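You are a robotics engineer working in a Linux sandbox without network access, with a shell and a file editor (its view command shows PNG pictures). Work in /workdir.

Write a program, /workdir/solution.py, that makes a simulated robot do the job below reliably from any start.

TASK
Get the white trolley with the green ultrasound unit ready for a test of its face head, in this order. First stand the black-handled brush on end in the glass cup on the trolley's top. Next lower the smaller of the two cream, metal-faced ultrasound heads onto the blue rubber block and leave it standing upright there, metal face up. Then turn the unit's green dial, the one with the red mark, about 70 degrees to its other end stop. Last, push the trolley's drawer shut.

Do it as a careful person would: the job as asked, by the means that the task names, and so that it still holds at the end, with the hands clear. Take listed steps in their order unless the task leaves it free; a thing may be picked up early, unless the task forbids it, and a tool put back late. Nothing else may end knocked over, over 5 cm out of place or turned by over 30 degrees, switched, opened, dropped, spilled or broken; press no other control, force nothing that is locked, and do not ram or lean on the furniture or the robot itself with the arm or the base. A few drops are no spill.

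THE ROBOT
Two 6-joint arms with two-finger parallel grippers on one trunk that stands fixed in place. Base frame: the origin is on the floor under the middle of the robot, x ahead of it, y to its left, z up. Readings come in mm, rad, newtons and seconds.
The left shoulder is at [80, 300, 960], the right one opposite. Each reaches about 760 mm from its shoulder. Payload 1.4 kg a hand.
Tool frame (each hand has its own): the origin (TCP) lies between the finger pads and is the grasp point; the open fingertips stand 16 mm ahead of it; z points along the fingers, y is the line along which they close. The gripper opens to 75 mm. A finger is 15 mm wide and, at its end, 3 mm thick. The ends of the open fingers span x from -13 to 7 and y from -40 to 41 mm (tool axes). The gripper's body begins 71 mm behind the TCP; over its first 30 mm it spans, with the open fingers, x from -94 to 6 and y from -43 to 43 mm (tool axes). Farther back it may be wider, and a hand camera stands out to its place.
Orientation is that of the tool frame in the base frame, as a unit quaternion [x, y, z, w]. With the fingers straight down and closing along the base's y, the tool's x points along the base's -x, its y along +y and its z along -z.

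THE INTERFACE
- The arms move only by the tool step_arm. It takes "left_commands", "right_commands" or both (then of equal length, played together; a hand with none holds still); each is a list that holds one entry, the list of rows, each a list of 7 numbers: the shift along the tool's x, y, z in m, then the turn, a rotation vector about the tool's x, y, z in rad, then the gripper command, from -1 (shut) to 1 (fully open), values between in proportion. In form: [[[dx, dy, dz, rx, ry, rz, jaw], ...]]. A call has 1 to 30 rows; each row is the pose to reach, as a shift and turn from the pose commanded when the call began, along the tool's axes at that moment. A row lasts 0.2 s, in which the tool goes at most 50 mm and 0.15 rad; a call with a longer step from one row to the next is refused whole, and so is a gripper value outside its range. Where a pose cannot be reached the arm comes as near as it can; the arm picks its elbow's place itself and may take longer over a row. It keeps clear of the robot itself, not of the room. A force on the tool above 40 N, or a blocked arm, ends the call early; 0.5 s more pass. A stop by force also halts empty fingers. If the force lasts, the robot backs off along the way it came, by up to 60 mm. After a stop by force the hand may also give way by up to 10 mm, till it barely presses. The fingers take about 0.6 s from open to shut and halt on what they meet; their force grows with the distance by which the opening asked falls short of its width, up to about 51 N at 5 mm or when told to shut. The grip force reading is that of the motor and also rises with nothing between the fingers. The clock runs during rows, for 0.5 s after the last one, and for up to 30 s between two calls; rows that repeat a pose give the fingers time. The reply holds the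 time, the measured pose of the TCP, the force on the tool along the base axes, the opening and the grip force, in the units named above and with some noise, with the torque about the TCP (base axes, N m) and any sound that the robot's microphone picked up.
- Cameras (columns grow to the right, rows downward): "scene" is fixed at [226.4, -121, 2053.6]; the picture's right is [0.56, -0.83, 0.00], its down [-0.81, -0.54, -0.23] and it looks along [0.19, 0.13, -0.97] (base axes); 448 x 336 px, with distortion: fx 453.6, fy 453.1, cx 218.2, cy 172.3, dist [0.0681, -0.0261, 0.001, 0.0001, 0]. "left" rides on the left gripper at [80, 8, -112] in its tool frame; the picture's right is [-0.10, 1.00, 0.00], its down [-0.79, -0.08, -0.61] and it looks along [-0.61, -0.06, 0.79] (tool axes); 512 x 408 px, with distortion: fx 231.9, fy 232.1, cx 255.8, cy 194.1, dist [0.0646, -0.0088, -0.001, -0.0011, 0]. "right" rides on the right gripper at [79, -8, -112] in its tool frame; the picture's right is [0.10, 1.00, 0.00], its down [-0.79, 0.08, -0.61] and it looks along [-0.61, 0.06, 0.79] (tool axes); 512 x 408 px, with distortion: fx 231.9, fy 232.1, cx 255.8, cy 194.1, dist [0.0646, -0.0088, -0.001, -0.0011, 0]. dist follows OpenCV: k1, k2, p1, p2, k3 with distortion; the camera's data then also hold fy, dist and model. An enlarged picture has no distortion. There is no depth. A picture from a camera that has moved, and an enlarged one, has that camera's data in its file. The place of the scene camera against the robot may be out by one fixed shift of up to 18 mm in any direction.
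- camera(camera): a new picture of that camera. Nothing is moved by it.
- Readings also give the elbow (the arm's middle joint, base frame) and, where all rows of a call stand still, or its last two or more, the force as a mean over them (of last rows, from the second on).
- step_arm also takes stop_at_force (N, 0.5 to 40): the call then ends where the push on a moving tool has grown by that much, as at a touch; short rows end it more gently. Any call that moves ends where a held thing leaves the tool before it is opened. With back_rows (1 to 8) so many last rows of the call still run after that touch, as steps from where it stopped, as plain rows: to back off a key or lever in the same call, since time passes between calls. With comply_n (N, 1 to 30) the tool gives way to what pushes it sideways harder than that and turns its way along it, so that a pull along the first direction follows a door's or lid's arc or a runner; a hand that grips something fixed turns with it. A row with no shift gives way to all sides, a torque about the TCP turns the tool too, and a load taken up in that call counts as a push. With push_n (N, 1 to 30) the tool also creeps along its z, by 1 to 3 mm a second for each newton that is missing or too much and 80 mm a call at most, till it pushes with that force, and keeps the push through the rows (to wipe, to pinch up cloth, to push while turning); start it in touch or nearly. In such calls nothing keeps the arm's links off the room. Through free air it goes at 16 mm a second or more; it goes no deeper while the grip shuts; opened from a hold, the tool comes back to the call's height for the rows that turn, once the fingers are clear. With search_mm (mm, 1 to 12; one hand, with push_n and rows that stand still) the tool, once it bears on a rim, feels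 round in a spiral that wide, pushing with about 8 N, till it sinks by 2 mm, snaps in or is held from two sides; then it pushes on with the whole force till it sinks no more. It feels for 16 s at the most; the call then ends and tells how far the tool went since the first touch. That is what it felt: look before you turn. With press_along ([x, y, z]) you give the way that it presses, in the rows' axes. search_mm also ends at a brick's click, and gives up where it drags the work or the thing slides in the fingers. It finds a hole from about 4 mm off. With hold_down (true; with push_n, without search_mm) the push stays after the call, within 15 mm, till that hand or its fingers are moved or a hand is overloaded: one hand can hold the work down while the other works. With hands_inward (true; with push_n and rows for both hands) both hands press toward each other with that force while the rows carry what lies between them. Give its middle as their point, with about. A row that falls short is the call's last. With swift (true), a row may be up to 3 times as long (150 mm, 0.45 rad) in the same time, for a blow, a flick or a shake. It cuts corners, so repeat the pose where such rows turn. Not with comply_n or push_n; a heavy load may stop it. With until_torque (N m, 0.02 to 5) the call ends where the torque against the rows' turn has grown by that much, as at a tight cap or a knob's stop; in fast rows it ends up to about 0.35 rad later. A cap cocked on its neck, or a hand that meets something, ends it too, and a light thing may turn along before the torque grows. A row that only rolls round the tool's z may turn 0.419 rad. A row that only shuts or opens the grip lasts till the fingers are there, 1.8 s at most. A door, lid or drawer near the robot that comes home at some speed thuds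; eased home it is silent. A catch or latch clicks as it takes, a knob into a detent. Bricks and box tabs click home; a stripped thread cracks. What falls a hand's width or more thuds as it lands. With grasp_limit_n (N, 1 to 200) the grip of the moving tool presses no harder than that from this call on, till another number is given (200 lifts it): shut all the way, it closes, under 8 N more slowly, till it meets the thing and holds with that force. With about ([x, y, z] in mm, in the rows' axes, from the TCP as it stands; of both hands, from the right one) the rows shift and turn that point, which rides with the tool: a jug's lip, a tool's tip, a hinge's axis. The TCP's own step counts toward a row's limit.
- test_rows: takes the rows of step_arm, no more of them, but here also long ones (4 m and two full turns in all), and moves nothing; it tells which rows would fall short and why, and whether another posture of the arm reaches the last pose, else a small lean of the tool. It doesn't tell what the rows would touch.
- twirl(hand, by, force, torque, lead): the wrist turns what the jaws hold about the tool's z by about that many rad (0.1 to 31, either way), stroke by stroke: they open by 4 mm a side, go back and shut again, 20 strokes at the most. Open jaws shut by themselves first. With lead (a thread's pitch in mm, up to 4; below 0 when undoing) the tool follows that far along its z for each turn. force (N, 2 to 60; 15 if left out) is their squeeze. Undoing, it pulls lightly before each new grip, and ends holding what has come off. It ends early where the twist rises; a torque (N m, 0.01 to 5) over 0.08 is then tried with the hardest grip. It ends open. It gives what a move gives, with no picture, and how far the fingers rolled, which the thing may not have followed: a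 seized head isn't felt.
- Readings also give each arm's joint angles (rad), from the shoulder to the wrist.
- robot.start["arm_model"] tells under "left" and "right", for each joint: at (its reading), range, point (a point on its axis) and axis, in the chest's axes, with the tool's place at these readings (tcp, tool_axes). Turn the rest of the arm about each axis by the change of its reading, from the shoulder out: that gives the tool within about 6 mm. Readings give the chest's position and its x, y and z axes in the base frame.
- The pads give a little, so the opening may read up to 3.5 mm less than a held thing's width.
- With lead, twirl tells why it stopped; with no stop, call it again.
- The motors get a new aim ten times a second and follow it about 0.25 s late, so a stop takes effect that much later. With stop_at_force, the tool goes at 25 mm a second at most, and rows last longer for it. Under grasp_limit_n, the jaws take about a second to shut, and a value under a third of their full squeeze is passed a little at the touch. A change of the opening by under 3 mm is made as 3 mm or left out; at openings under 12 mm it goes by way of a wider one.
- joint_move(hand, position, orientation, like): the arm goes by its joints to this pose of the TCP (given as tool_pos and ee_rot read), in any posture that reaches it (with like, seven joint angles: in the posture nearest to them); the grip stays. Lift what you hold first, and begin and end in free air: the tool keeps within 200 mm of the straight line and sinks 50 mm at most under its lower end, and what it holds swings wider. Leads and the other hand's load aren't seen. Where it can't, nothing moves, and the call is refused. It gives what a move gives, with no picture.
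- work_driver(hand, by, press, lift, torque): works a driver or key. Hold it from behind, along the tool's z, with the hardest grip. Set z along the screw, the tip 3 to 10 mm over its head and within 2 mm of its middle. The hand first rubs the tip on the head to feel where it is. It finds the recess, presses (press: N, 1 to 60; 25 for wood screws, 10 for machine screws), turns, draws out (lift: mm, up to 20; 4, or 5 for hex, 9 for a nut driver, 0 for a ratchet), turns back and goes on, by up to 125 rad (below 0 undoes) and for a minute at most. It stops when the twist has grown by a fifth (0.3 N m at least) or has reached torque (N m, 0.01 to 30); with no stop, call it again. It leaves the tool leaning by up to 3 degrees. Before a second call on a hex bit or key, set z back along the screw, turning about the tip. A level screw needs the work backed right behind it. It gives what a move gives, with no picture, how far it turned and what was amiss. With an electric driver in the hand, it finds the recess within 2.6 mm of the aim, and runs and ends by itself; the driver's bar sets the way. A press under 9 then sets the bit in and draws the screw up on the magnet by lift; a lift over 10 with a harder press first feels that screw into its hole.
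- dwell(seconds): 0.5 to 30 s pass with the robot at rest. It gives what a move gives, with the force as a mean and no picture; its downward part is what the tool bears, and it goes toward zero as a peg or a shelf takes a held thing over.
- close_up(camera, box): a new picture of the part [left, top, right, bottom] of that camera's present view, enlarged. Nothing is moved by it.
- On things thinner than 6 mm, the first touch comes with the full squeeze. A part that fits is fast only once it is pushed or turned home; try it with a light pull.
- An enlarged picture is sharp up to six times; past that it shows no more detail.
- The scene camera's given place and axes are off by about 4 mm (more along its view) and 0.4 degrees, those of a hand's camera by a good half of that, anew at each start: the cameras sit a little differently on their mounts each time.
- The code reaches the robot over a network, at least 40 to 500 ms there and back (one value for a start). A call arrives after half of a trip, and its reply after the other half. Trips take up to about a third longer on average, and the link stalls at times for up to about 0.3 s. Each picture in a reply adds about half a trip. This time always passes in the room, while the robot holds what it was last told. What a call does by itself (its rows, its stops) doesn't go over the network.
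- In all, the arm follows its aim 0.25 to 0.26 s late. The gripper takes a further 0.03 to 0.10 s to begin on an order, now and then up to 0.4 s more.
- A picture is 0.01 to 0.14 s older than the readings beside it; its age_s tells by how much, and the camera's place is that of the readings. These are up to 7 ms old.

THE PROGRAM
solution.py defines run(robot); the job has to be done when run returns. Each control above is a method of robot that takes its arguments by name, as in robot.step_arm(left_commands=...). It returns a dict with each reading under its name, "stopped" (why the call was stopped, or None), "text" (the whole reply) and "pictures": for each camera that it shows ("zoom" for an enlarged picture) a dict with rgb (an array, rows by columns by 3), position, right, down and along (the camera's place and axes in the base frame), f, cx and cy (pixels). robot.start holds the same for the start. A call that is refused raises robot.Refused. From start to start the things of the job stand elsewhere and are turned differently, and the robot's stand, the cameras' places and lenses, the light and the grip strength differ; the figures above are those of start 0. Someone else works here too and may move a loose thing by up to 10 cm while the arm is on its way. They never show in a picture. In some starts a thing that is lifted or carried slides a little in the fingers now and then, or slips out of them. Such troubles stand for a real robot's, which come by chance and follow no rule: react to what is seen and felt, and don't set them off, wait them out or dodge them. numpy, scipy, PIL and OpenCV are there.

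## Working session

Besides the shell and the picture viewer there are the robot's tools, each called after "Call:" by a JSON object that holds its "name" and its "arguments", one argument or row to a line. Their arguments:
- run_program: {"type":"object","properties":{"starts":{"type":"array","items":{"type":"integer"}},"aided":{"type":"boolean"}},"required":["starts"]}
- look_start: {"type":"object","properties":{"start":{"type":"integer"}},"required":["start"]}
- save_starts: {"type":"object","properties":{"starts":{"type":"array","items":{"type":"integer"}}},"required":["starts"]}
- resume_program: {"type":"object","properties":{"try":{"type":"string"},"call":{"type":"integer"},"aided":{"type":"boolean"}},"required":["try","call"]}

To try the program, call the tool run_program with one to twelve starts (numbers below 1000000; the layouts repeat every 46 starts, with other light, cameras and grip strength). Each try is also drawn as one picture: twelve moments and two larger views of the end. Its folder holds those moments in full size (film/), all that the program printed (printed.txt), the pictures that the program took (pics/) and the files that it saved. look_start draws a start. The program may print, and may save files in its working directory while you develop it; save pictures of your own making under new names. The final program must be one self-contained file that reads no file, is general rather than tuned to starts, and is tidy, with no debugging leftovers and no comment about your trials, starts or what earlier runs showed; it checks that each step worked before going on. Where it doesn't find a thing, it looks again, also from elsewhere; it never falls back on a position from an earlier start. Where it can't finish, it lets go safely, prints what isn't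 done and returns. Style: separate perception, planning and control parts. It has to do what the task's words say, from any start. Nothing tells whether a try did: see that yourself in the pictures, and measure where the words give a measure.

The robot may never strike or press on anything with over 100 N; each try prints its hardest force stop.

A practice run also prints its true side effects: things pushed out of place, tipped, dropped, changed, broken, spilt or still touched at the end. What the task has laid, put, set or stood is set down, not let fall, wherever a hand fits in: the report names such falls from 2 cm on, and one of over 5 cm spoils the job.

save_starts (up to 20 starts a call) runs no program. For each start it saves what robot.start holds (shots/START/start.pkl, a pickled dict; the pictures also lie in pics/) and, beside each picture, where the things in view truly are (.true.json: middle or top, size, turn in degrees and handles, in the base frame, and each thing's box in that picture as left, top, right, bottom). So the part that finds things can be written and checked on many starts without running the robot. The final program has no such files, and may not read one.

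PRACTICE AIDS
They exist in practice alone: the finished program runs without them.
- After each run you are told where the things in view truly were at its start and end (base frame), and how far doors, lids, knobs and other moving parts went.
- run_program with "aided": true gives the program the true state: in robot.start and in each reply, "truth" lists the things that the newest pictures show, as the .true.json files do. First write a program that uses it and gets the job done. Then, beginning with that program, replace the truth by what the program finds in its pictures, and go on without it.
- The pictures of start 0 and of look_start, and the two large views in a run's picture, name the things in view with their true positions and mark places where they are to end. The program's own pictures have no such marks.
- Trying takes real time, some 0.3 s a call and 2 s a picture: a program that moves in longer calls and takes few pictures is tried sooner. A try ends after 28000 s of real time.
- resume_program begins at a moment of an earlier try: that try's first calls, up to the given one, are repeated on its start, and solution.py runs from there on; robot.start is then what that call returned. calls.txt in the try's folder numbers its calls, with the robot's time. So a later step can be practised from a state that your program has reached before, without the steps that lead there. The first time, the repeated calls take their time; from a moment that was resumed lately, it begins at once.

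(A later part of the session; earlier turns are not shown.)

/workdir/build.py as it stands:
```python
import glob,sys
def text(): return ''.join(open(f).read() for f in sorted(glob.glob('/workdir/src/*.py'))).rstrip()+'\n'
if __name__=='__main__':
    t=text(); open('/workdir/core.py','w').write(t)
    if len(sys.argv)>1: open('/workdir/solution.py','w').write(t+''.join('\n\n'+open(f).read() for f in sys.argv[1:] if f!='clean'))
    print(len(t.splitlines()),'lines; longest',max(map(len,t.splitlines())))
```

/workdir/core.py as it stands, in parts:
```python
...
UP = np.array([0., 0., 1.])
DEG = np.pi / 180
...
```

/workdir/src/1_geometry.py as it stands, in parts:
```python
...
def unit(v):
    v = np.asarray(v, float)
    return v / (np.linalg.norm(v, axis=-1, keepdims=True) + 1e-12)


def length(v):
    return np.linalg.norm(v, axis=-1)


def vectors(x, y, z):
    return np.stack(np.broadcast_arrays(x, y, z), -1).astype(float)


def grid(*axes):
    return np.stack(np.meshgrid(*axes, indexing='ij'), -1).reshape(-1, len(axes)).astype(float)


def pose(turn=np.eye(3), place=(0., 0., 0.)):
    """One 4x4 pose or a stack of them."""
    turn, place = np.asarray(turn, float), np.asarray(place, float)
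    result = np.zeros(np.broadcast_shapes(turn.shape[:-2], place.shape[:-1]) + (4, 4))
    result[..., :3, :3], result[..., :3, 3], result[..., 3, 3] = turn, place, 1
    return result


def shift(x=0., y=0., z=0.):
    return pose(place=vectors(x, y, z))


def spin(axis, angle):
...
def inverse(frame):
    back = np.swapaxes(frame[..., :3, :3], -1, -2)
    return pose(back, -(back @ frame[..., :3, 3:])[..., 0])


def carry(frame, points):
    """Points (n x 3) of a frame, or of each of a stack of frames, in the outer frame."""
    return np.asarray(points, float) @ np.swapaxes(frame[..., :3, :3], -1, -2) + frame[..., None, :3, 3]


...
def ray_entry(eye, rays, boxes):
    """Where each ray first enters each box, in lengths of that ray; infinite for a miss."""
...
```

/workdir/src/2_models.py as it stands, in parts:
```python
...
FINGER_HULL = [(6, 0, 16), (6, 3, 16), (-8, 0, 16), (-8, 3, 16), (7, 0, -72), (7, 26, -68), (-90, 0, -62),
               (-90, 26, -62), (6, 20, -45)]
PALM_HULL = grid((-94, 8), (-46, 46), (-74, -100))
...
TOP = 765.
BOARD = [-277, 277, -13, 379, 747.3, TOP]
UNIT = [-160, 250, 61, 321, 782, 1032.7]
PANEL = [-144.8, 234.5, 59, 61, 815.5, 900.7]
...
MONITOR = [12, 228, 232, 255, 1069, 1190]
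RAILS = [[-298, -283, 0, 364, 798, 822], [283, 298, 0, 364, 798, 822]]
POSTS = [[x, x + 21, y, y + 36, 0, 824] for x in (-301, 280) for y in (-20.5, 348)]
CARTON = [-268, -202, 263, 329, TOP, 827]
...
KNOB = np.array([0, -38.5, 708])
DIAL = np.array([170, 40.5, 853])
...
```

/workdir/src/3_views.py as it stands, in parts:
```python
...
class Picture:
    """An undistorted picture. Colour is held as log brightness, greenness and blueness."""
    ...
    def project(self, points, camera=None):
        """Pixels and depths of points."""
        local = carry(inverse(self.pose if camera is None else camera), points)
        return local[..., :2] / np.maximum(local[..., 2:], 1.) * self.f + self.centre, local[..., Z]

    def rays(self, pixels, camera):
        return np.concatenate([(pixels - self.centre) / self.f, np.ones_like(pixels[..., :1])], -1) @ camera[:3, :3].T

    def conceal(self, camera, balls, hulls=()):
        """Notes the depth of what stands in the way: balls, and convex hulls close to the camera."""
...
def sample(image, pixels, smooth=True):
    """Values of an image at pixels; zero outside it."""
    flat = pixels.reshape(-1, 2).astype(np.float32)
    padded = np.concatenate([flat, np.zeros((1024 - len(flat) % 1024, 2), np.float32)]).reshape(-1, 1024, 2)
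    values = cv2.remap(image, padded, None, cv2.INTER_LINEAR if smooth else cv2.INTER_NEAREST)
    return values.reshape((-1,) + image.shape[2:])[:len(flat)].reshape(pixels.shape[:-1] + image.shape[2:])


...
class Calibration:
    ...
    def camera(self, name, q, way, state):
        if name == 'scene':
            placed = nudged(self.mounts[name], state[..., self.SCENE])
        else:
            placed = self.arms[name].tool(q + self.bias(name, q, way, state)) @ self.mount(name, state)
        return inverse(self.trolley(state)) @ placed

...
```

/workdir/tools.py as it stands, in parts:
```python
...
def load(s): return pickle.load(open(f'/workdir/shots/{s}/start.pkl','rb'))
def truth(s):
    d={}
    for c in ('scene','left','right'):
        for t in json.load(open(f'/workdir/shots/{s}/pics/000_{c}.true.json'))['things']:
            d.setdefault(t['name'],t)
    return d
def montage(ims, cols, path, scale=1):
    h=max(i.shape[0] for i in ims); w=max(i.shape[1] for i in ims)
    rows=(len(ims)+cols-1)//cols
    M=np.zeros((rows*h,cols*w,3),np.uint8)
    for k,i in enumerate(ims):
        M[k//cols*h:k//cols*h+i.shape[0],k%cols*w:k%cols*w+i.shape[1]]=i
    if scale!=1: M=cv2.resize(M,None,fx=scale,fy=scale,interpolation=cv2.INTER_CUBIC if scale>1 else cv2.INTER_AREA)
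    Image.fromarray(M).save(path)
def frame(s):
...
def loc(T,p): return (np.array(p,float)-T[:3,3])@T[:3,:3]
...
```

```bash
cd /workdir; cat > t3.py <<'E'
from tools import *; from core import *
np.set_printoptions(precision=1,suppress=True,linewidth=200)
S=pickle.load(open('stitched.pkl','rb')); Cs=pickle.load(open('cams.pkl','rb'))
print(type(S),S.keys(),Cs.keys(),type(Cs[24]))
HEAD=[(0,9),(3,12),(15,15),(70,15.5),(82,16.5),(112,23.5),(114,25),(127,25),(127,21),(138,21)]
BR=[(0,4.2),(118,5.5),(142,5.5),(160,8.5),(175,4)]
CUP=[(0,29),(90,31.5)]
ims=[]
for s in (24,15):
    p=S[s]; pic=Picture(p); C=Cs[s]; F=frame(s); t=truth(s)
    for name,prof in (('face ultrasound head',HEAD),('mask brush',BR),('stick cup',CUP),('test block',None)):
        c=loc(F,t[name]['centre']); uv=pic.project(c[None],C)[0][0]; k=4; h=60
        x0,y0=int(uv[0]-h*1.3),int(uv[1]-h*1.3); w=int(2.6*h)
        im=cv2.resize(p['rgb'][y0:y0+w,x0:x0+w],None,fx=k,fy=k,interpolation=cv2.INTER_CUBIC)
        if name=='mask brush': T=shift(*c)@spin(Z,np.radians(t[name]['yaw']))@spin(Y,np.pi/2)@shift(z=-87.5)
        else: T=shift(c[0],c[1],765)
        a=np.arange(36)*np.pi/18
        P=np.concatenate([vectors(r*np.cos(a),r*np.sin(a),z) for z,r in prof]) if prof else np.concatenate([np.r_[vectors(np.linspace(-r,r,12),k2*r,z),vectors(k2*r,np.linspace(-r,r,12),z)] for r,z in((42,36),(42,12),(50,3)) for k2 in(-1,1)])
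        for q in pic.project(carry(T,P),C)[0]: cv2.circle(im,(int((q[0]-x0+.5)*k),int((q[1]-y0+.5)*k)),1,(255,0,0),-1)
        ims.append(im)
montage(ims,4,'tmp/a.png',0.75)
E
python t3.py
```

```text
<class 'dict'> dict_keys([24, 15, 18, 2, 44, 14]) dict_keys([15, 2, 24, 14]) <class 'numpy.ndarray'>
```

View /workdir/tmp/a.png

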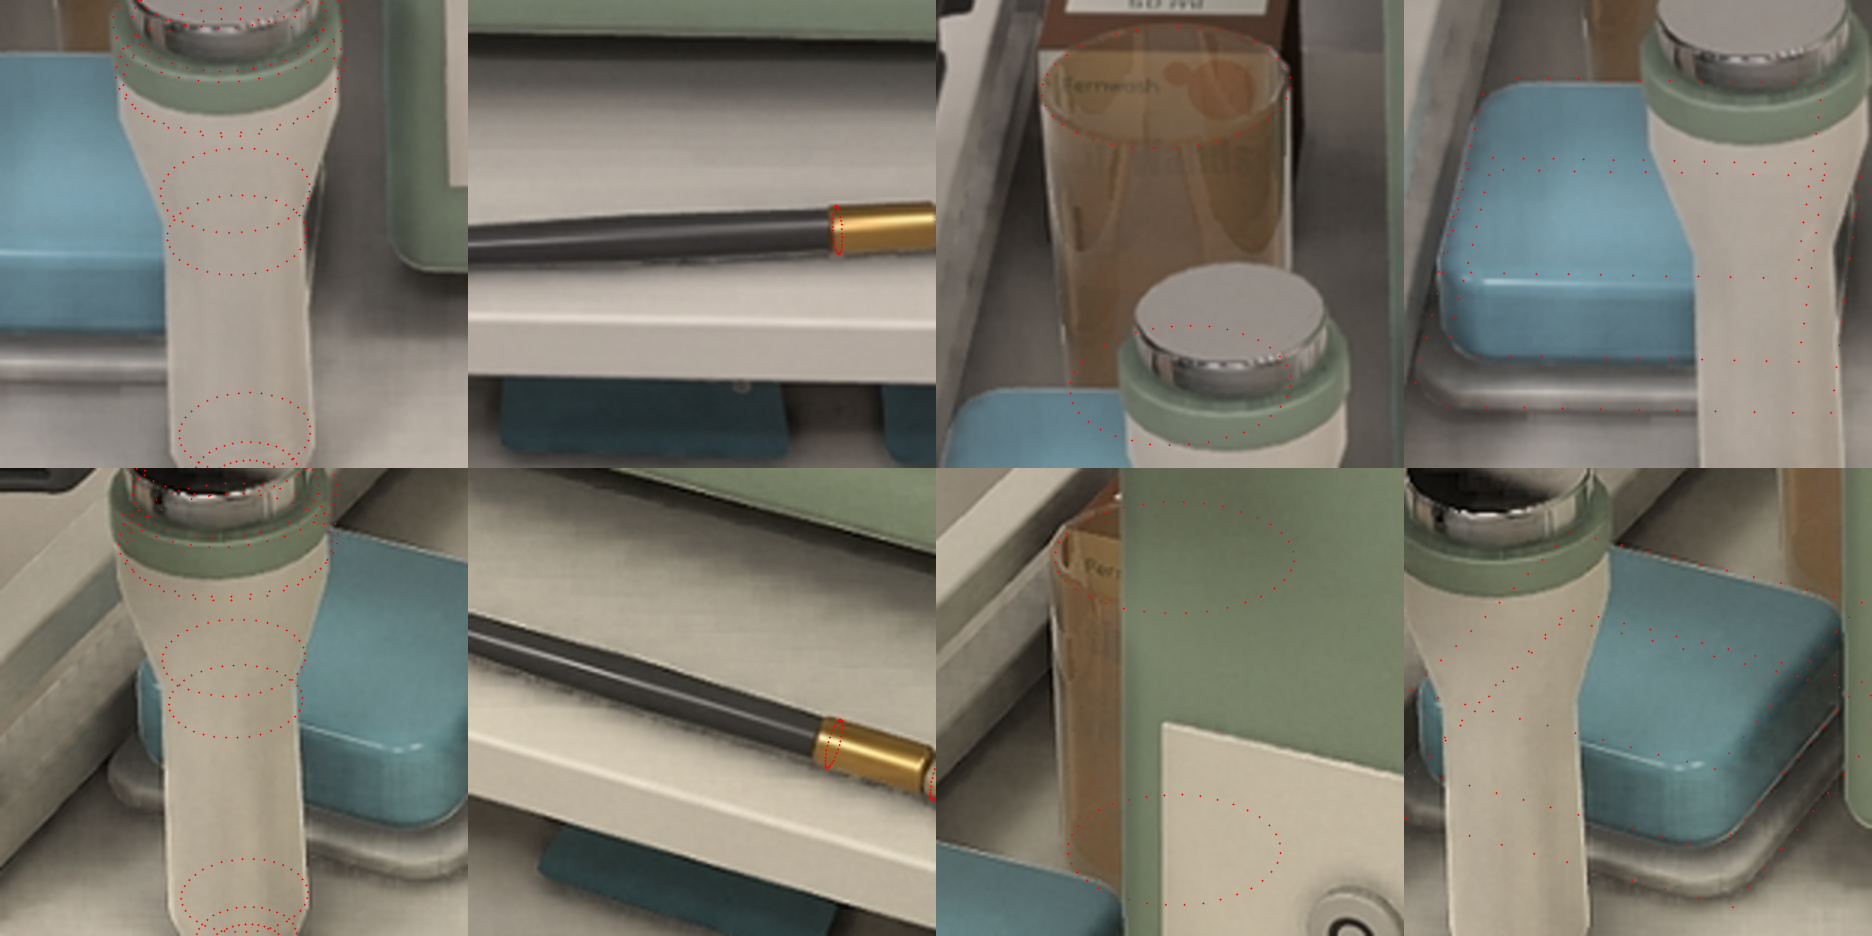

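```bash
cd /workdir; cat > t3.py <<'E'
from tools import *; from core import *
import matplotlib
E
python t3.py; cat > t3.py <<'E'
from tools import *; from core import *
np.set_printoptions(precision=2,suppress=True,linewidth=220)
def hulls(T,w): return [carry(T,PALM_HULL)]+[carry(T,(np.array(FINGER_HULL)+(0,w/2,0))*(1,k,1)) for k in(-1,1)]
fits=pickle.load(open('fits.pkl','rb')); S=pickle.load(open('stitched.pkl','rb')); Cs=pickle.load(open('cams.pkl','rb'))
data=[((s,v[0]),v[1],v[2],v[3]) for (s,i),v in fits.items() if v[4]]+[((s,'scene'),S[s],Cs[s],None) for s in Cs]
def band(z0,z1,r0,r1):
    g=grid(np.linspace(0,1,6),np.arange(24)*np.pi/12); r=r0+(r1-r0)*g[:,0]
    return vectors(r*np.cos(g[:,1]),r*np.sin(g[:,1]),z0+(z1-z0)*g[:,0]),vectors(np.cos(g[:,1]),np.sin(g[:,1]),0)
acc={}
for key,p,C,M in data:
    s=key[0]; pic=Picture(p); pic.pose=C; F=frame(s); t=truth(s); eye=C[:3,3]
    if M is not None: pic.conceal(M,np.zeros((0,4)),hulls(np.eye(4),75))
    c=lambda n: loc(F,t[n]['centre'])
    H=shift(*c('face ultrasound head')[:2],765); K=shift(*c('stick cup')[:2],765); B=shift(*c('mask brush'))@spin(Z,np.radians(t['mask brush']['yaw'])-np.arctan2(F[1,0],F[0,0]))@spin(Y,np.pi/2)@shift(z=-87.5)
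    flat=lambda P,n:(P,np.tile(n,(len(P),1)))
    I=np.eye(4)
    parts=dict(board=(I,flat(grid(np.linspace(-100,250,30),[-8,45],[765]),UP)),panel=(I,flat(grid(np.linspace(-70,120,20),[59],[825,890]),(0,-1,0))),unit=(I,flat(grid(np.linspace(-100,220,20),[61],[920,950]),(0,-1,0))),
      unitL=(I,flat(grid([-160],np.linspace(80,300,20),[830,980]),(-1,0,0))),rail=(I,flat(grid([-290,290],np.linspace(30,340,20),[822]),UP)),sideboard=(I,flat(grid([-180],np.linspace(160,260,20),[765]),UP)),
      ring=(H,band(122,126,25,25)),cream=(H,band(20,70,16,16)),cup=(K,band(15,75,29,31)),block=(shift(*c('test block')[:2],801),flat(grid(np.linspace(-30,30,8),np.linspace(-30,30,8),[0]),UP)),
      handle=(B,band(10,110,2,2)),gold=(B,band(120,138,2,2)),hair=(B,band(146,168,2,2)),carton=(I,flat(grid(np.linspace(-262,-210,8),[268,324],[827]),UP)),
      knob=(I,flat(grid(np.linspace(-8,8,4),[-138],np.linspace(700,716,4)),(0,-1,0))),dial=(I,flat(grid(np.linspace(170,176,4),[40.5],np.linspace(847,851,4)),(0,-1,0))),
      mark=(I,flat(DIAL+np.linspace(4,7,8)[:,None]*[-np.sin(DIAL_STOP),0,np.cos(DIAL_STOP)],(0,-1,0))))
    for n,(T,(P,N)) in parts.items():
        P=carry(T,P); N=N@T[:3,:3].T; uv,d=pic.project(P)
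        ok=((N*unit(eye-P)).sum(1)>0.3)&(sample(pic.cover,uv)>d)&(d>20)
        h=c('face ultrasound head'); occ=[UNIT,BOARD]+RAILS+POSTS+([[h[0]-25,h[0]+25,h[1]-25,h[1]+25,765,903]] if n not in('ring','cream') else [])
        ok&=ray_entry(eye,P-eye,occ).min(1)>0.995
        if ok.sum()>3: acc.setdefault(key,{}).setdefault(n,[]).append(sample(pic.colour,uv[ok])); 
        if n=='board': ref=np.median(sample(pic.colour,uv[ok]),0) if ok.sum()>3 else None
for n in parts:
    print(n)
    for key,a in acc.items():
        if n in a and 'board' in a:
            ref=np.median(np.concatenate(a['board']),0); v=np.concatenate(a[n])-(ref if n!='board' else 0)
            print('   ',key,*[np.percentile(v[:,k],[10,50,90]) for k in range(3)])
E
python t3.py
```

```text
board
    (0, 'left') [5.27 5.41 5.49] [0.01 0.02 0.02] [-0.12 -0.11 -0.09]
    (0, 'right') [5.22 5.36 5.48] [0.02 0.02 0.02] [-0.15 -0.14 -0.12]
    (2, 'left') [5.3  5.39 5.49] [0.03 0.03 0.04] [-0.17 -0.15 -0.12]
    (2, 'right') [5.38 5.47 5.55] [0.02 0.03 0.04] [-0.2  -0.18 -0.09]
    (19, 'left') [5.16 5.27 5.35] [0.   0.01 0.01] [-0.2  -0.18 -0.16]
    (15, 'scene') [5.17 5.28 5.35] [0.03 0.03 0.03] [-0.16 -0.16 -0.15]
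    (2, 'scene') [5.37 5.42 5.5 ] [0.03 0.04 0.04] [-0.15 -0.14 -0.1 ]
    (24, 'scene') [5.17 5.24 5.34] [0.   0.   0.01] [-0.11 -0.11 -0.1 ]
    (14, 'scene') [5.31 5.36 5.45] [-0.01 -0.01 -0.  ] [-0.2  -0.2  -0.19]
panel
    (0, 'left') [-0.09 -0.04  0.  ] [0.   0.   0.01] [-0.04 -0.03 -0.03]
    (0, 'right') [-0.1  -0.03  0.06] [0.   0.   0.01] [-0.05 -0.03 -0.02]
    (2, 'left') [-0.1  -0.03  0.04] [0.   0.01 0.01] [-0.05 -0.04 -0.02]
    (2, 'right') [-0.08 -0.01  0.05] [0.   0.01 0.02] [-0.05 -0.04  0.01]
    (19, 'left') [-0.13 -0.04  0.02] [-0.    0.01  0.01] [-0.05 -0.04 -0.03]
    (15, 'scene') [-0.05 -0.04 -0.  ] [-0.  0.  0.] [-0.03 -0.03 -0.02]
    (24, 'scene') [-0.03 -0.02  0.02] [-0.  0.  0.] [-0.03 -0.02 -0.02]
unit
    (0, 'left') [-0.53 -0.35 -0.27] [0.07 0.09 0.09] [0.01 0.01 0.02]
    (0, 'right') [-0.56 -0.39 -0.29] [0.08 0.09 0.1 ] [-0.01  0.01  0.03]
    (2, 'left') [-0.42 -0.34 -0.27] [0.07 0.08 0.09] [-0.01  0.    0.01]
    (2, 'right') [-0.44 -0.32 -0.25] [0.08 0.09 0.09] [-0.01  0.    0.01]
    (19, 'left') [-0.48 -0.37 -0.29] [0.07 0.08 0.1 ] [-0.02 -0.01  0.  ]
    (15, 'scene') [-0.42 -0.4  -0.38] [0.09 0.1  0.1 ] [0.   0.02 0.02]
    (2, 'scene') [-0.27 -0.26 -0.24] [0.07 0.07 0.08] [0.   0.01 0.02]
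    (24, 'scene') [-0.4  -0.38 -0.36] [0.09 0.1  0.1 ] [0.02 0.03 0.04]
unitL
    (0, 'left') [-0.98 -0.76 -0.58] [-0.01  0.09  0.1 ] [-0.01  0.01  0.06]
    (2, 'left') [-0.85 -0.72 -0.59] [0.07 0.09 0.1 ] [-0.03 -0.    0.04]
    (19, 'left') [-1.02 -0.74 -0.61] [0.06 0.09 0.1 ] [-0.03  0.    0.04]
rail
    (0, 'left') [-0.11 -0.01  0.04] [-0. -0.  0.] [-0.01 -0.    0.01]
    (0, 'right') [-0.05  0.05  0.11] [-0. -0.  0.] [-0.05  0.01  0.03]
    (2, 'left') [-0.09  0.04  0.11] [-0.01 -0.    0.  ] [-0.01  0.01  0.06]
    (2, 'right') [-0.04  0.02  0.09] [-0.01 -0.    0.02] [-0.01  0.01  0.1 ]
    (19, 'left') [-0.17 -0.02  0.05] [-0.01 -0.    0.01] [-0.02 -0.    0.04]
    (15, 'scene') [-0.13 -0.09  0.05] [-0.01 -0.    0.  ] [-0.02 -0.    0.01]
    (2, 'scene') [-1.03  0.05  0.12] [-0.01 -0.   -0.  ] [-0.    0.03  0.06]
    (24, 'scene') [-0.23 -0.06  0.1 ] [-0.01 -0.    0.  ] [-0.01 -0.    0.01]
    (14, 'scene') [-1.22 -0.01  0.07] [-0.01 -0.    0.  ] [-0.    0.    0.05]
sideboard
    (0, 'left') [-1.08 -0.57 -0.44] [-0.01  0.01  0.07] [-0.04 -0.01  0.33]
    (0, 'right') [-0.7  -0.54 -0.38] [0.01 0.01 0.01] [-0.03 -0.02 -0.02]
    (2, 'left') [-0.82 -0.54 -0.39] [-0.    0.01  0.04] [-0.31 -0.05  0.15]
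    (2, 'right') [-0.78 -0.68 -0.47] [0.   0.01 0.01] [-0.06 -0.05 -0.04]
    (19, 'left') [-0.77 -0.56 -0.37] [-0.    0.01  0.08] [-0.06 -0.04  0.38]
    (2, 'scene') [-0.77 -0.54 -0.37] [0.01 0.01 0.02] [-0.1  -0.05 -0.03]
    (24, 'scene') [-0.84 -0.82 -0.8 ] [-0.   -0.    0.01] [-0.02 -0.02 -0.02]
ring
    (0, 'left') [-0.64 -0.46 -0.29] [0.05 0.08 0.1 ] [-0.01  0.01  0.02]
    (0, 'right') [-0.52 -0.43 -0.34] [0.06 0.09 0.1 ] [-0.03 -0.    0.02]
    (2, 'left') [-0.57 -0.38 -0.27] [0.06 0.08 0.09] [-0.01  0.01  0.02]
    (2, 'right') [-0.5  -0.44 -0.35] [0.07 0.09 0.1 ] [-0.03 -0.01  0.  ]
    (19, 'left') [-0.71 -0.52 -0.36] [0.05 0.08 0.09] [-0.03 -0.01  0.  ]
    (15, 'scene') [-0.71 -0.57 -0.51] [0.09 0.1  0.1 ] [-0.01  0.    0.01]
    (24, 'scene') [-0.47 -0.42 -0.39] [0.09 0.09 0.1 ] [0.01 0.04 0.05]
cream
    (0, 'left') [-0.26 -0.13 -0.03] [-0.    0.    0.01] [-0.04 -0.03 -0.02]
    (0, 'right') [-0.29 -0.17 -0.1 ] [-0.    0.    0.01] [-0.06 -0.04 -0.02]
    (2, 'left') [-0.18 -0.08  0.01] [-0.  0.  0.] [-0.05 -0.04 -0.02]
    (2, 'right') [-0.21 -0.14 -0.06] [-0.    0.    0.01] [-0.06 -0.04 -0.03]
    (19, 'left') [-0.36 -0.19 -0.06] [-0.    0.    0.01] [-0.06 -0.05 -0.03]
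    (15, 'scene') [-0.2  -0.14 -0.1 ] [-0.    0.    0.01] [-0.05 -0.03 -0.01]
    (24, 'scene') [-0.13 -0.1  -0.08] [-0.    0.    0.01] [-0.04 -0.02 -0.01]
cup
    (0, 'left') [-1.09 -0.71 -0.52] [-0.02  0.01  0.02] [-0.4  -0.29  0.04]
    (0, 'right') [-0.77 -0.63 -0.35] [0.   0.01 0.03] [-0.49 -0.36  0.12]
    (2, 'left') [-1.08 -0.66 -0.53] [-0.02  0.01  0.02] [-0.38 -0.28  0.02]
    (2, 'right') [-0.72 -0.64 -0.5 ] [0.   0.01 0.02] [-0.43 -0.35 -0.16]
    (19, 'left') [-0.95 -0.78 -0.55] [-0.01  0.01  0.02] [-0.43 -0.36 -0.04]
    (15, 'scene') [-0.76 -0.73 -0.7 ] [0.   0.01 0.02] [-0.39 -0.34 -0.31]
    (2, 'scene') [-0.54 -0.52 -0.5 ] [0.01 0.01 0.01] [-0.27 -0.24 -0.17]
    (24, 'scene') [-0.87 -0.73 -0.6 ] [-0.    0.01  0.03] [-0.4  -0.31 -0.16]
    (14, 'scene') [-0.61 -0.58 -0.5 ] [0.   0.01 0.02] [-0.21 -0.18 -0.08]
block
    (0, 'left') [-0.48 -0.34 -0.25] [0.07 0.09 0.1 ] [0.38 0.42 0.43]
    (0, 'right') [-0.46 -0.23 -0.18] [0.06 0.07 0.08] [0.34 0.36 0.38]
    (2, 'left') [-0.36 -0.23 -0.14] [0.07 0.08 0.09] [0.38 0.4  0.41]
    (2, 'right') [-0.37 -0.29 -0.21] [0.06 0.07 0.08] [0.31 0.36 0.39]
    (19, 'left') [-0.38 -0.27 -0.17] [0.07 0.08 0.08] [0.37 0.4  0.41]
    (15, 'scene') [-0.57 -0.47 -0.35] [0.07 0.07 0.08] [0.35 0.38 0.39]
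    (2, 'scene') [-0.28 -0.18 -0.12] [0.07 0.07 0.07] [0.37 0.38 0.38]
    (24, 'scene') [-0.39 -0.27 -0.17] [0.07 0.08 0.08] [0.4  0.41 0.42]
    (14, 'scene') [-0.49 -0.31 -0.26] [0.08 0.09 0.09] [0.42 0.43 0.45]
handle
    (0, 'left') [-0.95 -0.82 -0.63] [-0.01 -0.    0.02] [-0.23 -0.02 -0.  ]
    (0, 'right') [-1.07 -0.88 -0.71] [-0.01 -0.01  0.  ] [-0.04 -0.01  0.03]
    (2, 'left') [-0.9  -0.8  -0.68] [-0.01 -0.01  0.01] [-0.09 -0.02 -0.  ]
    (2, 'right') [-1.1  -0.8  -0.62] [-0.02 -0.02 -0.01] [-0.04  0.01  0.04]
    (19, 'left') [-1.   -0.86 -0.74] [-0.02 -0.01  0.  ] [-0.09 -0.03 -0.01]
    (15, 'scene') [-1.08 -0.95 -0.57] [-0.02 -0.02 -0.01] [0.04 0.05 0.08]
    (2, 'scene') [-1.05 -0.77 -0.46] [-0.02 -0.01 -0.  ] [-0.    0.02  0.05]
    (24, 'scene') [-1.11 -0.85 -0.58] [-0.02 -0.02 -0.01] [0.03 0.05 0.07]
    (14, 'scene') [-1.16 -0.88 -0.59] [-0.01 -0.01  0.  ] [0.   0.04 0.06]
gold
    (0, 'left') [-0.58 -0.47 -0.38] [0.04 0.07 0.09] [-0.51 -0.43 -0.3 ]
    (0, 'right') [-0.64 -0.34 -0.18] [0.05 0.09 0.12] [-0.59 -0.42 -0.26]
    (2, 'left') [-0.52 -0.43 -0.32] [0.04 0.06 0.08] [-0.46 -0.39 -0.31]
    (2, 'right') [-0.65 -0.34 -0.15] [0.06 0.1  0.14] [-0.64 -0.43 -0.19]
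    (19, 'left') [-0.64 -0.53 -0.42] [0.04 0.06 0.1 ] [-0.54 -0.43 -0.33]
    (15, 'scene') [-0.64 -0.38 -0.02] [0.11 0.13 0.15] [-0.73 -0.55 -0.38]
    (2, 'scene') [-0.68 -0.22  0.02] [0.07 0.11 0.16] [-0.72 -0.38 -0.17]
    (24, 'scene') [-0.67 -0.3   0.04] [0.11 0.13 0.14] [-0.74 -0.6  -0.38]
    (14, 'scene') [-0.85 -0.42 -0.07] [0.12 0.14 0.16] [-0.76 -0.57 -0.36]
hair
    (0, 'left') [-0.21 -0.15 -0.1 ] [0.02 0.02 0.02] [-0.2  -0.19 -0.17]
    (0, 'right') [-0.35 -0.16 -0.08] [0.02 0.03 0.03] [-0.23 -0.21 -0.19]
    (2, 'left') [-0.23 -0.14 -0.06] [0.01 0.01 0.02] [-0.19 -0.17 -0.12]
    (2, 'right') [-0.28 -0.15 -0.07] [0.02 0.02 0.03] [-0.24 -0.21 -0.18]
    (19, 'left') [-0.24 -0.16 -0.08] [0.01 0.02 0.02] [-0.21 -0.18 -0.12]
    (15, 'scene') [-0.18 -0.17 -0.16] [0.02 0.02 0.03] [-0.22 -0.2  -0.2 ]
    (2, 'scene') [-0.18 -0.17 -0.16] [0.02 0.03 0.03] [-0.24 -0.23 -0.23]
    (24, 'scene') [-0.16 -0.14 -0.14] [0.02 0.02 0.03] [-0.21 -0.2  -0.19]
    (14, 'scene') [-0.15 -0.15 -0.14] [0.03 0.03 0.03] [-0.23 -0.22 -0.22]
carton
    (0, 'left') [-1.11 -0.89 -0.7 ] [-0.05 -0.03 -0.  ] [-0.47 -0.29  0.03]
    (0, 'right') [-0.81 -0.68 -0.59] [-0.03 -0.02  0.01] [-0.39 -0.22 -0.2 ]
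    (2, 'left') [-1.11 -1.01 -0.83] [-0.05 -0.03 -0.01] [-0.45 -0.26  0.02]
    (2, 'right') [-1.05 -0.74 -0.56] [-0.05 -0.04  0.01] [-0.55 -0.43 -0.24]
    (19, 'left') [-1.18 -0.8  -0.59] [-0.03 -0.01  0.02] [-0.44 -0.33  0.02]
    (2, 'scene') [-1.   -0.97 -0.93] [-0.06 -0.06 -0.05] [-0.55 -0.52 -0.44]
    (24, 'scene') [-1.03 -0.92 -0.74] [-0.06 -0.05 -0.01] [-0.42 -0.4  -0.29]
    (14, 'scene') [-1.1  -1.07 -1.03] [-0.07 -0.06 -0.06] [-0.45 -0.4  -0.37]
knob
    (0, 'right') [-1.6  -1.45 -1.19] [-0.02 -0.01  0.  ] [-0.07 -0.04  0.  ]
    (2, 'right') [-1.57 -1.4  -1.22] [-0.02 -0.02 -0.01] [-0.1  -0.07 -0.02]
    (19, 'left') [-1.46 -1.36 -1.1 ] [-0.03 -0.02 -0.  ] [-0.11 -0.05  0.02]
    (15, 'scene') [-1.65 -1.63 -1.26] [-0.02 -0.01 -0.  ] [-0.05 -0.03  0.02]
    (24, 'scene') [-1.63 -1.59 -1.35] [-0.02 -0.01 -0.01] [-0.04 -0.04 -0.01]
dial
    (0, 'left') [-0.74 -0.68 -0.64] [0.11 0.15 0.19] [-0.09 -0.01  0.02]
    (0, 'right') [-1.09 -0.69 -0.58] [0.02 0.2  0.24] [-0.09  0.03  0.07]
    (2, 'left') [-0.66 -0.53 -0.4 ] [0.07 0.11 0.14] [-0.12 -0.05 -0.02]
    (2, 'right') [-0.7  -0.64 -0.55] [0.16 0.21 0.25] [-0.09  0.01  0.06]
    (19, 'left') [-0.73 -0.56 -0.39] [0.08 0.12 0.17] [-0.15 -0.06 -0.01]
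    (15, 'scene') [-0.69 -0.68 -0.68] [0.25 0.25 0.26] [0.08 0.08 0.09]
    (24, 'scene') [-0.69 -0.68 -0.67] [0.24 0.24 0.25] [0.09 0.09 0.1 ]
mark
    (0, 'left') [-0.69 -0.65 -0.59] [0.06 0.12 0.15] [-0.26 -0.13 -0.05]
    (0, 'right') [-0.79 -0.59 -0.53] [-0.03  0.02  0.09] [-0.49 -0.3  -0.13]
    (2, 'left') [-0.64 -0.56 -0.47] [0.08 0.1  0.11] [-0.18 -0.15 -0.08]
    (2, 'right') [-0.67 -0.6  -0.5 ] [-0.1   0.04  0.07] [-0.73 -0.38 -0.28]
    (19, 'left') [-0.66 -0.58 -0.49] [0.06 0.1  0.12] [-0.31 -0.16 -0.08]
    (15, 'scene') [-0.72 -0.71 -0.71] [0.01 0.02 0.02] [-0.46 -0.46 -0.44]
    (24, 'scene') [-0.71 -0.7  -0.7 ] [-0.2 -0.2 -0.2] [-1.01 -0.99 -0.98]Traceback (most recent call last):
  File "/workdir/t3.py", line 2, in <module>
    import matplotlib
ModuleNotFoundError: No module named 'matplotlib'
```

```bash
cd /workdir; python - <<'E'
s=open('src/2_models.py').read()
s=s.rstrip()+'''
SOLIDS = np.array([UNIT, PANEL, BOARD, MONITOR, CARTON] + RAILS + POSTS, float)


def lathe(tint, profile, weight=1., step=3.):
    """A patch of colour on a surface of revolution about z, from a profile of (height, radius)."""
    points, normals = [], []
    for (z0, r0), (z1, r1) in zip(profile, profile[1:]):
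        rings = max(round(np.hypot(z1 - z0, r1 - r0) / step), 1)
        for t in (np.arange(rings) + .5) / rings:
            radius = r0 + t * (r1 - r0)
            count = max(round(2 * np.pi * radius / step), 1)
            angle = (np.arange(count) + 0.618 * len(points)) * 2 * np.pi / count
            points.append(vectors(radius * np.cos(angle), radius * np.sin(angle), z0 + t * (z1 - z0)))
            normals.append(unit(vectors((z1 - z0) * np.cos(angle), (z1 - z0) * np.sin(angle), r0 - r1)))
    return tint, np.concatenate(points), np.concatenate(normals), weight * step ** 2


def sheet(tint, points, normal, area):
    return tint, points, np.tile(np.array(normal, float), (len(points), 1)), area


BRUSH_LENGTH, FERRULE = 175., 128.
HEAD_HEIGHT, CUP_HEIGHT, CUP_FLOOR, BLOCK_HEIGHT = 138., 90., 7., 36.
BRUSH = [lathe('dark', [(1, 3.6), (115, 5)], 1, 2), lathe('gold', [(117, 5.2), (140, 5.2)], 4, 2),
         lathe('hair', [(144, 4), (172, 4)], 1, 2)]
HEAD = [lathe('plain', [(4, 14), (14, 16.5), (75, 15.5), (108, 23.7), (118, 24)], 1, 4),
        lathe('sage', [(119, 25), (129, 25), (129, 21.5)], 5, 2.5), lathe('metal', [(129, 21), (138, 21)], 2)]
CUP = [lathe('amber', [(2, 29), (90, 31.5), (90, 0)], 1, 4)]
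BLOCK_TOP = grid(*[np.arange(-40, 41, 4)] * 2, [BLOCK_HEIGHT])
BLOCK_SIDE = grid([42], np.arange(-36, 37, 4), np.arange(14, 33, 4))
BLOCK = [sheet('blue', BLOCK_TOP[length(BLOCK_TOP[:, :2]) < 52], UP, 16)] + [
    sheet('blue', carry(spin(Z, a), BLOCK_SIDE), (np.cos(a), np.sin(a), 0), 16) for a in np.arange(4) * np.pi / 2]
DIAL_KNOB = [lathe('bottle', [(-18, 11.5), (0, 10.5), (0, 9)], 1, 1.5),
             sheet('red', grid((-0.8, 0, 0.8), np.arange(2.5, 9, 0.5), [0]), UP, 4)]
DRAWER_KNOB = [lathe('black', [(-7, 14.5), (-2, 14), (0, 10), (0, 0)], 1, 2)]


'''
open('src/2_models.py','w').write(s)
E
cat > src/4_things.py <<'E'
# ======================================================================================================================
# Perception: the things, found by matching coloured shapes
# ======================================================================================================================

def ramp(value, none, full):
    return np.clip((value - none) / (full - none), 0, 1)


class View:
    """A picture whose camera pose is known, read as how well each pixel fits each named tint."""

    def __init__(self, picture, camera, white=None):
        picture.pose, self.picture, self.eye = camera, picture, camera[:3, 3]
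        pixels = np.dstack(np.meshgrid(*[np.arange(n) for n in picture.size]))
        entry = ray_entry(self.eye, picture.rays(pixels, camera), SOLIDS)
        solid, depth = entry.argmin(-1), entry.min(-1)
        shown = depth < picture.cover
        self.depth = np.minimum(picture.cover, depth).astype(np.float32)
        self.before_unit = shown & (solid == 0)
        pale = picture.colour[shown & np.isin(solid, [1, 2, 5, 6])]
        if white is None or len(pale) > 2000:
            pale = pale if len(pale) > 100 else picture.colour.reshape(-1, 3)
            white = np.median(pale[pale[:, 0] >= np.percentile(pale[:, 0], 60)], 0)
        self.white, self.tints = white, {}

    def tint(self, name):
        if name not in self.tints:
            light, green, blue = np.moveaxis(self.picture.colour - self.white, 2, 0)
            tinged = ramp(green, .025, .06)
            self.tints[name] = {
                'plain': lambda: (1 - tinged) * ramp(np.abs(blue + .02), .2, .1) * ramp(light, -1.2, -.8),
                'metal': lambda: (1 - tinged * .6) * ramp(blue, .3, .2),
                'sage': lambda: tinged * ramp(np.abs(blue), .2, .1),
                'blue': lambda: ramp(blue, .12, .26),
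                'amber': lambda: ramp(blue, -.1, -.2) * ramp(green, -.035, -.01) * ramp(light, -.2, -.4),
                'gold': lambda: ramp(blue, -.15, -.32) * ramp(green, .025, .055),
                'hair': lambda: ramp(blue, -.06, -.14) * ramp(light, -.8, -.5),
                'dark': lambda: ramp(self.hollows(light), .15, .55) * (1 - tinged) * ramp(blue, -.45, -.25),
                'black': lambda: ramp(light, -.5, -1.),
                'bottle': lambda: ramp(green, .06, .14),
                'red': lambda: ramp(blue, -.15, -.4) * ramp(green, .12, .04)}[name]().astype(np.float32)
        return self.tints[name]

    def hollows(self, light):
        """How much darker each pixel is than its surroundings, for things up to a finger wide."""
        near = np.percentile(self.depth[self.depth > 0], 10)
        size = int(np.clip(26 * self.picture.f / near, 7, 90)) | 1
        return cv2.morphologyEx(light, cv2.MORPH_BLACKHAT, np.ones((size, size), np.uint8))

    def compare(self, shape, poses, most):
        """Per pose and patch: area that faces the camera, area in view, area of the right tint, and evidence."""
        eyes, sums = carry(inverse(poses), [self.eye]), []
        for name, points, normals, area in shape:
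            stride = max(round(sum(len(patch[1]) for patch in shape) / most), 1)
            points, normals = points[::stride], normals[::stride]
            pixels, depth = self.picture.project(points, inverse(poses) @ self.picture.pose)
            front = np.maximum((normals * unit(eyes - points)).sum(-1), 0) * area * stride
            shown = front * (sample(self.depth, pixels, False) > depth - 6) * (depth > 20)
            right = shown * sample(self.tint(name), pixels)
            telling = 1.
            if name in ('sage', 'plain', 'metal'):
                before_unit = sample(self.before_unit.astype(np.float32), pixels)
                telling = 1 - before_unit if name == 'sage' else before_unit
            sums.append([front.sum(-1), shown.sum(-1), right.sum(-1), (right * (1 + telling) - shown).sum(-1)])
        return np.array(sums)


class Match:
    """The pose of a shape that best explains some views, out of a family of poses."""

    def __init__(self, views, shape, place, candidates, steps, rng):
        def evidence(values, most):
            parts = np.array_split(values, len(values) * most // 400000 + 1)
            return np.concatenate([sum(view.compare(shape, place(*part.T), most)[:, 3].sum(0) for view in views)
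                                   for part in parts])

        scores, results = evidence(candidates, 250), []
        for _ in range(3):
            values = candidates[scores.argmax()]
            scores[(np.abs(candidates - values) < 3.5 * np.array(steps)).all(1)] = -np.inf
            for scale in (1, .6, .3, .15):
                tries = values + rng.normal(size=(30 * len(steps) + 20, len(steps))) * steps * scale
                values = tries[np.argsort(-evidence(tries, 1200))[:6]].mean(0)
            results.append((evidence(values[None], 5000)[0], values))
        self.evidence, self.values = max(results, key=lambda result: result[0])
        self.pose = place(*self.values)
        sums = np.array([view.compare(shape, self.pose[None], 5000)[..., 0] for view in views])
        tints = np.array([patch[0] for patch in shape])
        front, shown, right = np.stack([sums[:, tints == name, :3].sum(1) for name in dict.fromkeys(tints)], 1).T
        self.shown = (shown / (front + 1e-6)).max(1)
        self.fit = right.sum(1) / (shown.sum(1) + 1e-6)

    def sure(self, shown, fit):
        """Whether enough of each tint is in view, and enough of that looks right."""
        return bool((self.shown >= shown).all() and (self.fit >= fit).all())


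def standing(x, y, yaw=0., z=TOP):
    return shift(x, y, z) @ spin(Z, yaw)


def free_spots(step, radius):
    """Places on the trolley's top, beside or before the unit, for the middle of a thing."""
    spots = grid(np.arange(BOARD[0], BOARD[1], step), np.arange(BOARD[2], BOARD[3], step))
    return spots[(spots[:, X] < UNIT[0] - radius) | (spots[:, Y] < UNIT[2] - radius)]


def find_head(views, rng, z=TOP):
    return Match(views, HEAD, lambda x, y: standing(x, y, 0., z), free_spots(5, 15), (4, 4), rng)


def find_cup(views, rng):
    return Match(views, CUP, standing, free_spots(8, 25), (6, 6), rng)


def find_block(views, rng):
    spots = free_spots(10, 35)
    candidates = np.concatenate([np.c_[spots, np.full(len(spots), yaw * DEG)] for yaw in (-30, 0, 30)])
    return Match(views, BLOCK, standing, candidates, (7, 7, 10 * DEG), rng)


def brush_at(x, y, z, yaw, rise):
    """The brush with its ferrule at a point and its bristles pointing that way."""
    return shift(x, y, z) @ spin(Z, yaw) @ spin(Y, np.pi / 2 - rise) @ shift(z=-FERRULE)


def gold_rays(view):
    """Rays from the camera to the largest golden patches."""
    _, _, stats, middles = cv2.connectedComponentsWithStats((view.tint('gold') > .5).astype(np.uint8))
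    largest = 1 + np.argsort(-stats[1:, cv2.CC_STAT_AREA])[:8]
    return view.picture.rays(middles[largest], view.picture.pose)


def find_lying_brush(views, rng, z=TOP + 5):
    spots = [view.eye + ray * (z - view.eye[Z]) / ray[Z] for view in views for ray in gold_rays(view) if ray[Z] < 0]
    candidates = [(*spot[:2], yaw * DEG) for spot in spots or [(0, 0)] for yaw in range(0, 360, 2)]
    return Match(views, BRUSH, lambda x, y, yaw: brush_at(x, y, z, yaw, 0.), np.array(candidates), (3, 3, 2 * DEG), rng)


def on_front(point, turn=0.):
    """A frame on the trolley's front: z toward the viewer, y up and then turned clockwise."""
    return pose(place=point) @ spin(X, np.pi / 2) @ spin(Z, -turn)


def find_dial(views, rng):
    return Match(views, DIAL_KNOB, lambda x, z, turn: on_front(DIAL + vectors(x, 0, z), turn),
                 grid((-2, 0, 2), (-2, 0, 2), np.arange(-60, 61, 5) * DEG), (1, 1, 5 * DEG), rng)


def find_drawer(views, rng):
    return Match(views, DRAWER_KNOB, lambda out: on_front(KNOB - vectors(0, out, 0)), grid(np.arange(-6, 280, 2)), [2],
                 rng)


E
python build.py
cat > t4.py <<'E'
from tools import *; from core import *
import time,sys
np.set_printoptions(precision=2,suppress=True,linewidth=220)
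def hulls(T,w): return [carry(T,PALM_HULL)]+[carry(T,(np.array(FINGER_HULL)+(0,w/2,0))*(1,k,1)) for k in(-1,1)]
fits=pickle.load(open('fits.pkl','rb')); rng=np.random.default_rng(0)
for (s,i),(side,p,C,M,ok) in fits.items():
    if not ok or i%3: continue
    pic=Picture(p); F=frame(s); t=truth(s); pic.conceal(M,np.zeros((0,4)),hulls(np.eye(4),75))
    t0=time.time(); v=View(pic,C); line='%d %s %d %.2f'%(s,side[0],i,time.time()-t0)
    for n,f in (('face ultrasound head',find_head),('stick cup',find_cup),('test block',find_block),('mask brush',find_lying_brush),('d',find_dial),('w',find_drawer)):
        t0=time.time(); m=f([v],rng)
        if n=='d': e=[m.values[2]/DEG]
        elif n=='w': e=m.values
        else:
            c=(m.pose@shift(z=87.5))[:3,3] if n=='mask brush' else m.pose[:3,3]; e=(c-loc(F,t[n]['centre']))[:2]
        fm=lambda a:','.join('%d'%(x*100) for x in a)
        line+=' | %s %s s%s f%s'%(n[0],','.join('%.0f'%x for x in e),fm(m.shown),fm(m.fit))+(' %.1fs'%(time.time()-t0) if i==0 else '')
    print(line)
E
python t4.py
```

```text
655 lines; longest 120
0 l 0 0.13 | f 1,2 s99,99,99 f98,97,87 0.3s | s -21,-24 s15 f91 0.2s | t 0,-0 s62 f97 0.2s | m -244,288 s9,99,99 f1,19,78 0.2s | d -58 s94,99 f85,0 0.1s | w 101 s99 f87 0.0s
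0 l 3 0.09 | f -0,3 s15,31,29 f96,97,91 | s -35,-96 s0 f0 | t -43,27 s0 f0 | m 1,0 s99,99,99 f88,76,99 | d -31 s99,99 f87,9 | w 102 s99 f84
0 l 6 0.11 | f 1,3 s99,99,99 f93,96,91 | s 0,-0 s99 f91 | t 1,-1 s99 f97 | m 0,0 s99,99,99 f83,73,99 | d -16 s99,99 f84,0 | w 101 s99 f84
0 l 9 0.08 | f -0,3 s50,37,35 f97,95,83 | s -34,41 s0 f0 | t -2,-1 s44 f97 | m 1,0 s30,99,99 f87,70,99 | d -57 s0,0 f0,0 | w 102 s99 f84
0 l 12 0.12 | f 1,3 s99,99,99 f97,96,93 | s -46,7 s0 f0 | t 1,-0 s59 f97 | m -2,0 s99,99,99 f79,44,96 | d -17 s76,99 f84,0 | w 101 s99 f96
0 l 15 0.07 | f 0,2 s98,99,99 f95,80,84 | s -40,37 s0 f0 | t -0,1 s76 f98 | m -4,0 s99,99,99 f84,63,99 | d 35 s99,99 f87,0 | w 100 s99 f80
0 l 18 0.07 | f -1,4 s75,58,62 f95,97,90 | s 2,1 s11 f93 | t -1,-2 s58 f96 | m 0,-1 s0,90,99 f0,68,99 | d -59 s0,0 f0,0 | w 102 s99 f80
0 l 21 0.12 | f 1,2 s99,99,99 f98,97,93 | s 2,5 s94 f90 | t 2,-2 s89 f95 | m 0,0 s99,99,99 f80,55,98 | d -46 s99,99 f82,0 | w 102 s87 f89
0 r 24 0.10 | f -1,2 s98,82,87 f99,88,94 | s -16,77 s79 f61 | t 481,-111 s0 f0 | m -0,0 s99,99,99 f96,76,99 | d -32 s99,99 f97,94 | w 102 s99 f90
0 r 27 0.11 | f -1,3 s99,99,99 f98,83,92 | s 242,-214 s0 f0 | t -46,-12 s72 f51 | m -368,375 s0,0,74 f0,0,78 | d -63 s0,0 f0,0 | w -5 s0 f0
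0 r 30 0.15 | f -3,1 s99,99,99 f99,88,92 | s -38,-28 s0 f0 | t 2,1 s52 f96 | m -32143,-7030 s0,0,0 f0,0,0 | d -56 s0,0 f0,0 | w 40 s0 f0
0 r 33 0.13 | f 0,4 s33,53,54 f76,84,98 | s -3,81 s11 f84 | t -12,19 s6 f81 | m -1,0 s99,99,99 f93,82,99 | d -24 s99,99 f91,6 | w 101 s99 f87
0 r 36 0.08 | f 457,2 s22,0,0 f99,0,0 | s -32,-213 s0 f0 | t 5,-13 s40 f98 | m 0,1 s97,99,99 f97,65,90 | d -37 s99,99 f86,94 | w 94 s81 f76
0 r 39 0.12 | f -89,-22 s0,0,0 f0,0,0 | s -35,-216 s0 f0 | t -51,-111 s0 f0 | m -1,1 s90,1,99 f93,3,82 | d -26 s99,99 f87,75 | w 102 s99 f95
0 r 42 0.09 | f -88,186 s3,0,0 f96,0,0 | s -37,-208 s0 f0 | t 12,10 s62 f96 | m -1,0 s99,99,99 f97,85,99 | d -40 s99,99 f96,94 | w 42 s99 f78
2 l 0 0.18 | f -2,-1 s99,85,89 f98,98,86 0.3s | s 3,4 s99 f77 0.2s | t 1,-3 s91 f93 0.2s | m -6,0 s92,99,99 f91,47,92 0.2s | d 46 s99,99 f83,0 0.1s | w 98 s99 f80 0.0s
2 l 3 0.08 | f 1,1 s83,92,99 f95,89,87 | s -49,-20 s0 f0 | t 0,-2 s11 f96 | m -2,1 s68,99,99 f91,69,98 | d -34 s99,99 f84,8 | w 100 s99 f84
2 l 6 0.13 | f -5,-0 s99,89,91 f99,98,90 | s -61,31 s0 f0 | t -4,-2 s81 f95 | m -11,1 s96,99,99 f90,30,83 | d 24 s99,99 f79,0 | w 99 s99 f89
2 l 9 0.06 | f -1,1 s99,99,99 f94,74,83 | s -2,1 s78 f74 | t -0,1 s99 f95 | m -7,2 s99,99,99 f90,51,96 | d 61 s99,99 f84,0 | w 97 s99 f74
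2 l 12 0.17 | f 2,2 s99,99,99 f95,92,91 | s -49,65 s0 f0 | t 3,-0 s33 f95 | m 2,0 s34,99,99 f90,65,98 | d -57 s0,0 f0,0 | w 101 s99 f78
2 l 15 0.10 | f -1,2 s99,99,99 f95,94,87 | s 0,3 s99 f70 | t -0,-2 s72 f97 | m -4,1 s99,99,99 f93,67,97 | d -20 s99,99 f88,0 | w 99 s99 f84
2 l 21 0.12 | f -1,2 s99,99,99 f97,97,90 | s 3,11 s88 f55 | t 0,-1 s81 f97 | m -4,1 s99,99,99 f91,52,86 | d 47 s99,99 f80,0 | w 100 s99 f89
2 r 24 0.13 | f -4,6 s99,99,99 f99,85,94 | s -46,76 s47 f81 | t 41,17 s49 f80 | m -1,0 s99,99,0 f98,71,50 | d -54 s0,0 f0,0 | w 101 s60 f92
2 r 27 0.18 | f -1,1 s99,99,99 f96,77,82 | s -2,5 s69 f97 | t 7,221 s0 f0 | m 0,0 s99,99,99 f96,72,37 | d -60 s0,0 f0,0 | w 102 s99 f92
2 r 30 0.07 | f 0,1 s99,99,99 f86,71,88 | s -2,2 s99 f91 | t -2,0 s99 f81 | m -351,236 s97,1,0 f74,0,0 | d -63 s0,0 f0,0 | w 26 s99 f99
2 r 33 0.13 | f -3,1 s99,99,99 f99,83,91 | s -51,21 s0 f0 | t 6,8 s62 f96 | m -1,0 s99,99,51 f97,82,99 | d -37 s99,99 f99,99 | w 102 s99 f94
2 r 36 0.07 | f -86,-27 s0,0,0 f0,0,0 | s -58,-208 s0 f0 | t -12,-27 s11 f75 | m 0,-0 s99,99,99 f96,46,99 | d -33 s99,99 f97,79 | w 102 s99 f91
2 r 39 0.13 | f -89,-21 s0,0,0 f0,0,0 | s -56,-203 s0 f0 | t -49,-114 s0 f0 | m 1,-0 s99,99,99 f96,73,99 | d -31 s99,99 f96,80 | w 103 s99 f93
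2 r 42 0.14 | f -86,-23 s0,0,0 f0,0,0 | s -51,-210 s0 f0 | t -50,-110 s0 f0 | m -1,0 s99,99,99 f96,82,99 | d -26 s99,99 f91,48 | w 102 s99 f89
19 l 0 0.08 | f 2,1 s99,99,99 f94,79,74 0.2s | s -34,-60 s0 f0 0.1s | t -3,-0 s14 f94 0.2s | m -3,1 s99,99,99 f95,67,99 0.2s | d 61 s99,99 f88,0 0.1s | w 100 s99 f84 0.0s
19 l 3 0.06 | f 4,2 s99,99,99 f99,90,97 | s 1,23 s17 f97 | t 1,0 s82 f98 | m -3,0 s99,99,99 f93,53,89 | d -59 s0,0 f0,0 | w 101 s99 f83
19 l 6 0.07 | f 3,1 s99,99,99 f98,92,90 | s -37,-30 s0 f0 | t -6,6 s1 f94 | m -12,4 s21,99,99 f81,0,0 | d -56 s0,0 f0,0 | w 100 s99 f84
19 l 9 0.10 | f 3,0 s99,99,99 f96,94,76 | s -38,-73 s0 f0 | t -3,-0 s5 f93 | m -3,0 s99,99,99 f95,68,97 | d -36 s99,99 f88,1 | w 101 s99 f88
19 l 12 0.08 | f 0,38 s80,0,0 f97,0,0 | s -3,2 s67 f65 | t -1,1 s95 f99 | m -5,2 s47,99,99 f61,65,97 | d 64 s99,99 f87,0 | w 99 s99 f81
19 l 15 0.07 | f 3,1 s99,99,99 f98,93,81 | s -1,8 s99 f95 | t -1,1 s99 f99 | m -4,1 s95,0,0 f93,1,0 | d -59 s0,0 f0,0 | w 100 s99 f81
19 l 18 0.09 | f 0,9 s90,55,78 f99,78,83 | s -33,-216 s0 f0 | t -46,-113 s0 f0 | m -1,1 s81,99,99 f97,80,82 | d -23 s99,99 f86,47 | w 102 s57 f89
19 l 21 0.07 | f 2,0 s99,99,99 f97,91,81 | s -3,2 s76 f72 | t 0,0 s50 f98 | m -4,-0 s99,99,99 f93,62,97 | d -15 s99,99 f87,1 | w 101 s99 f84
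```

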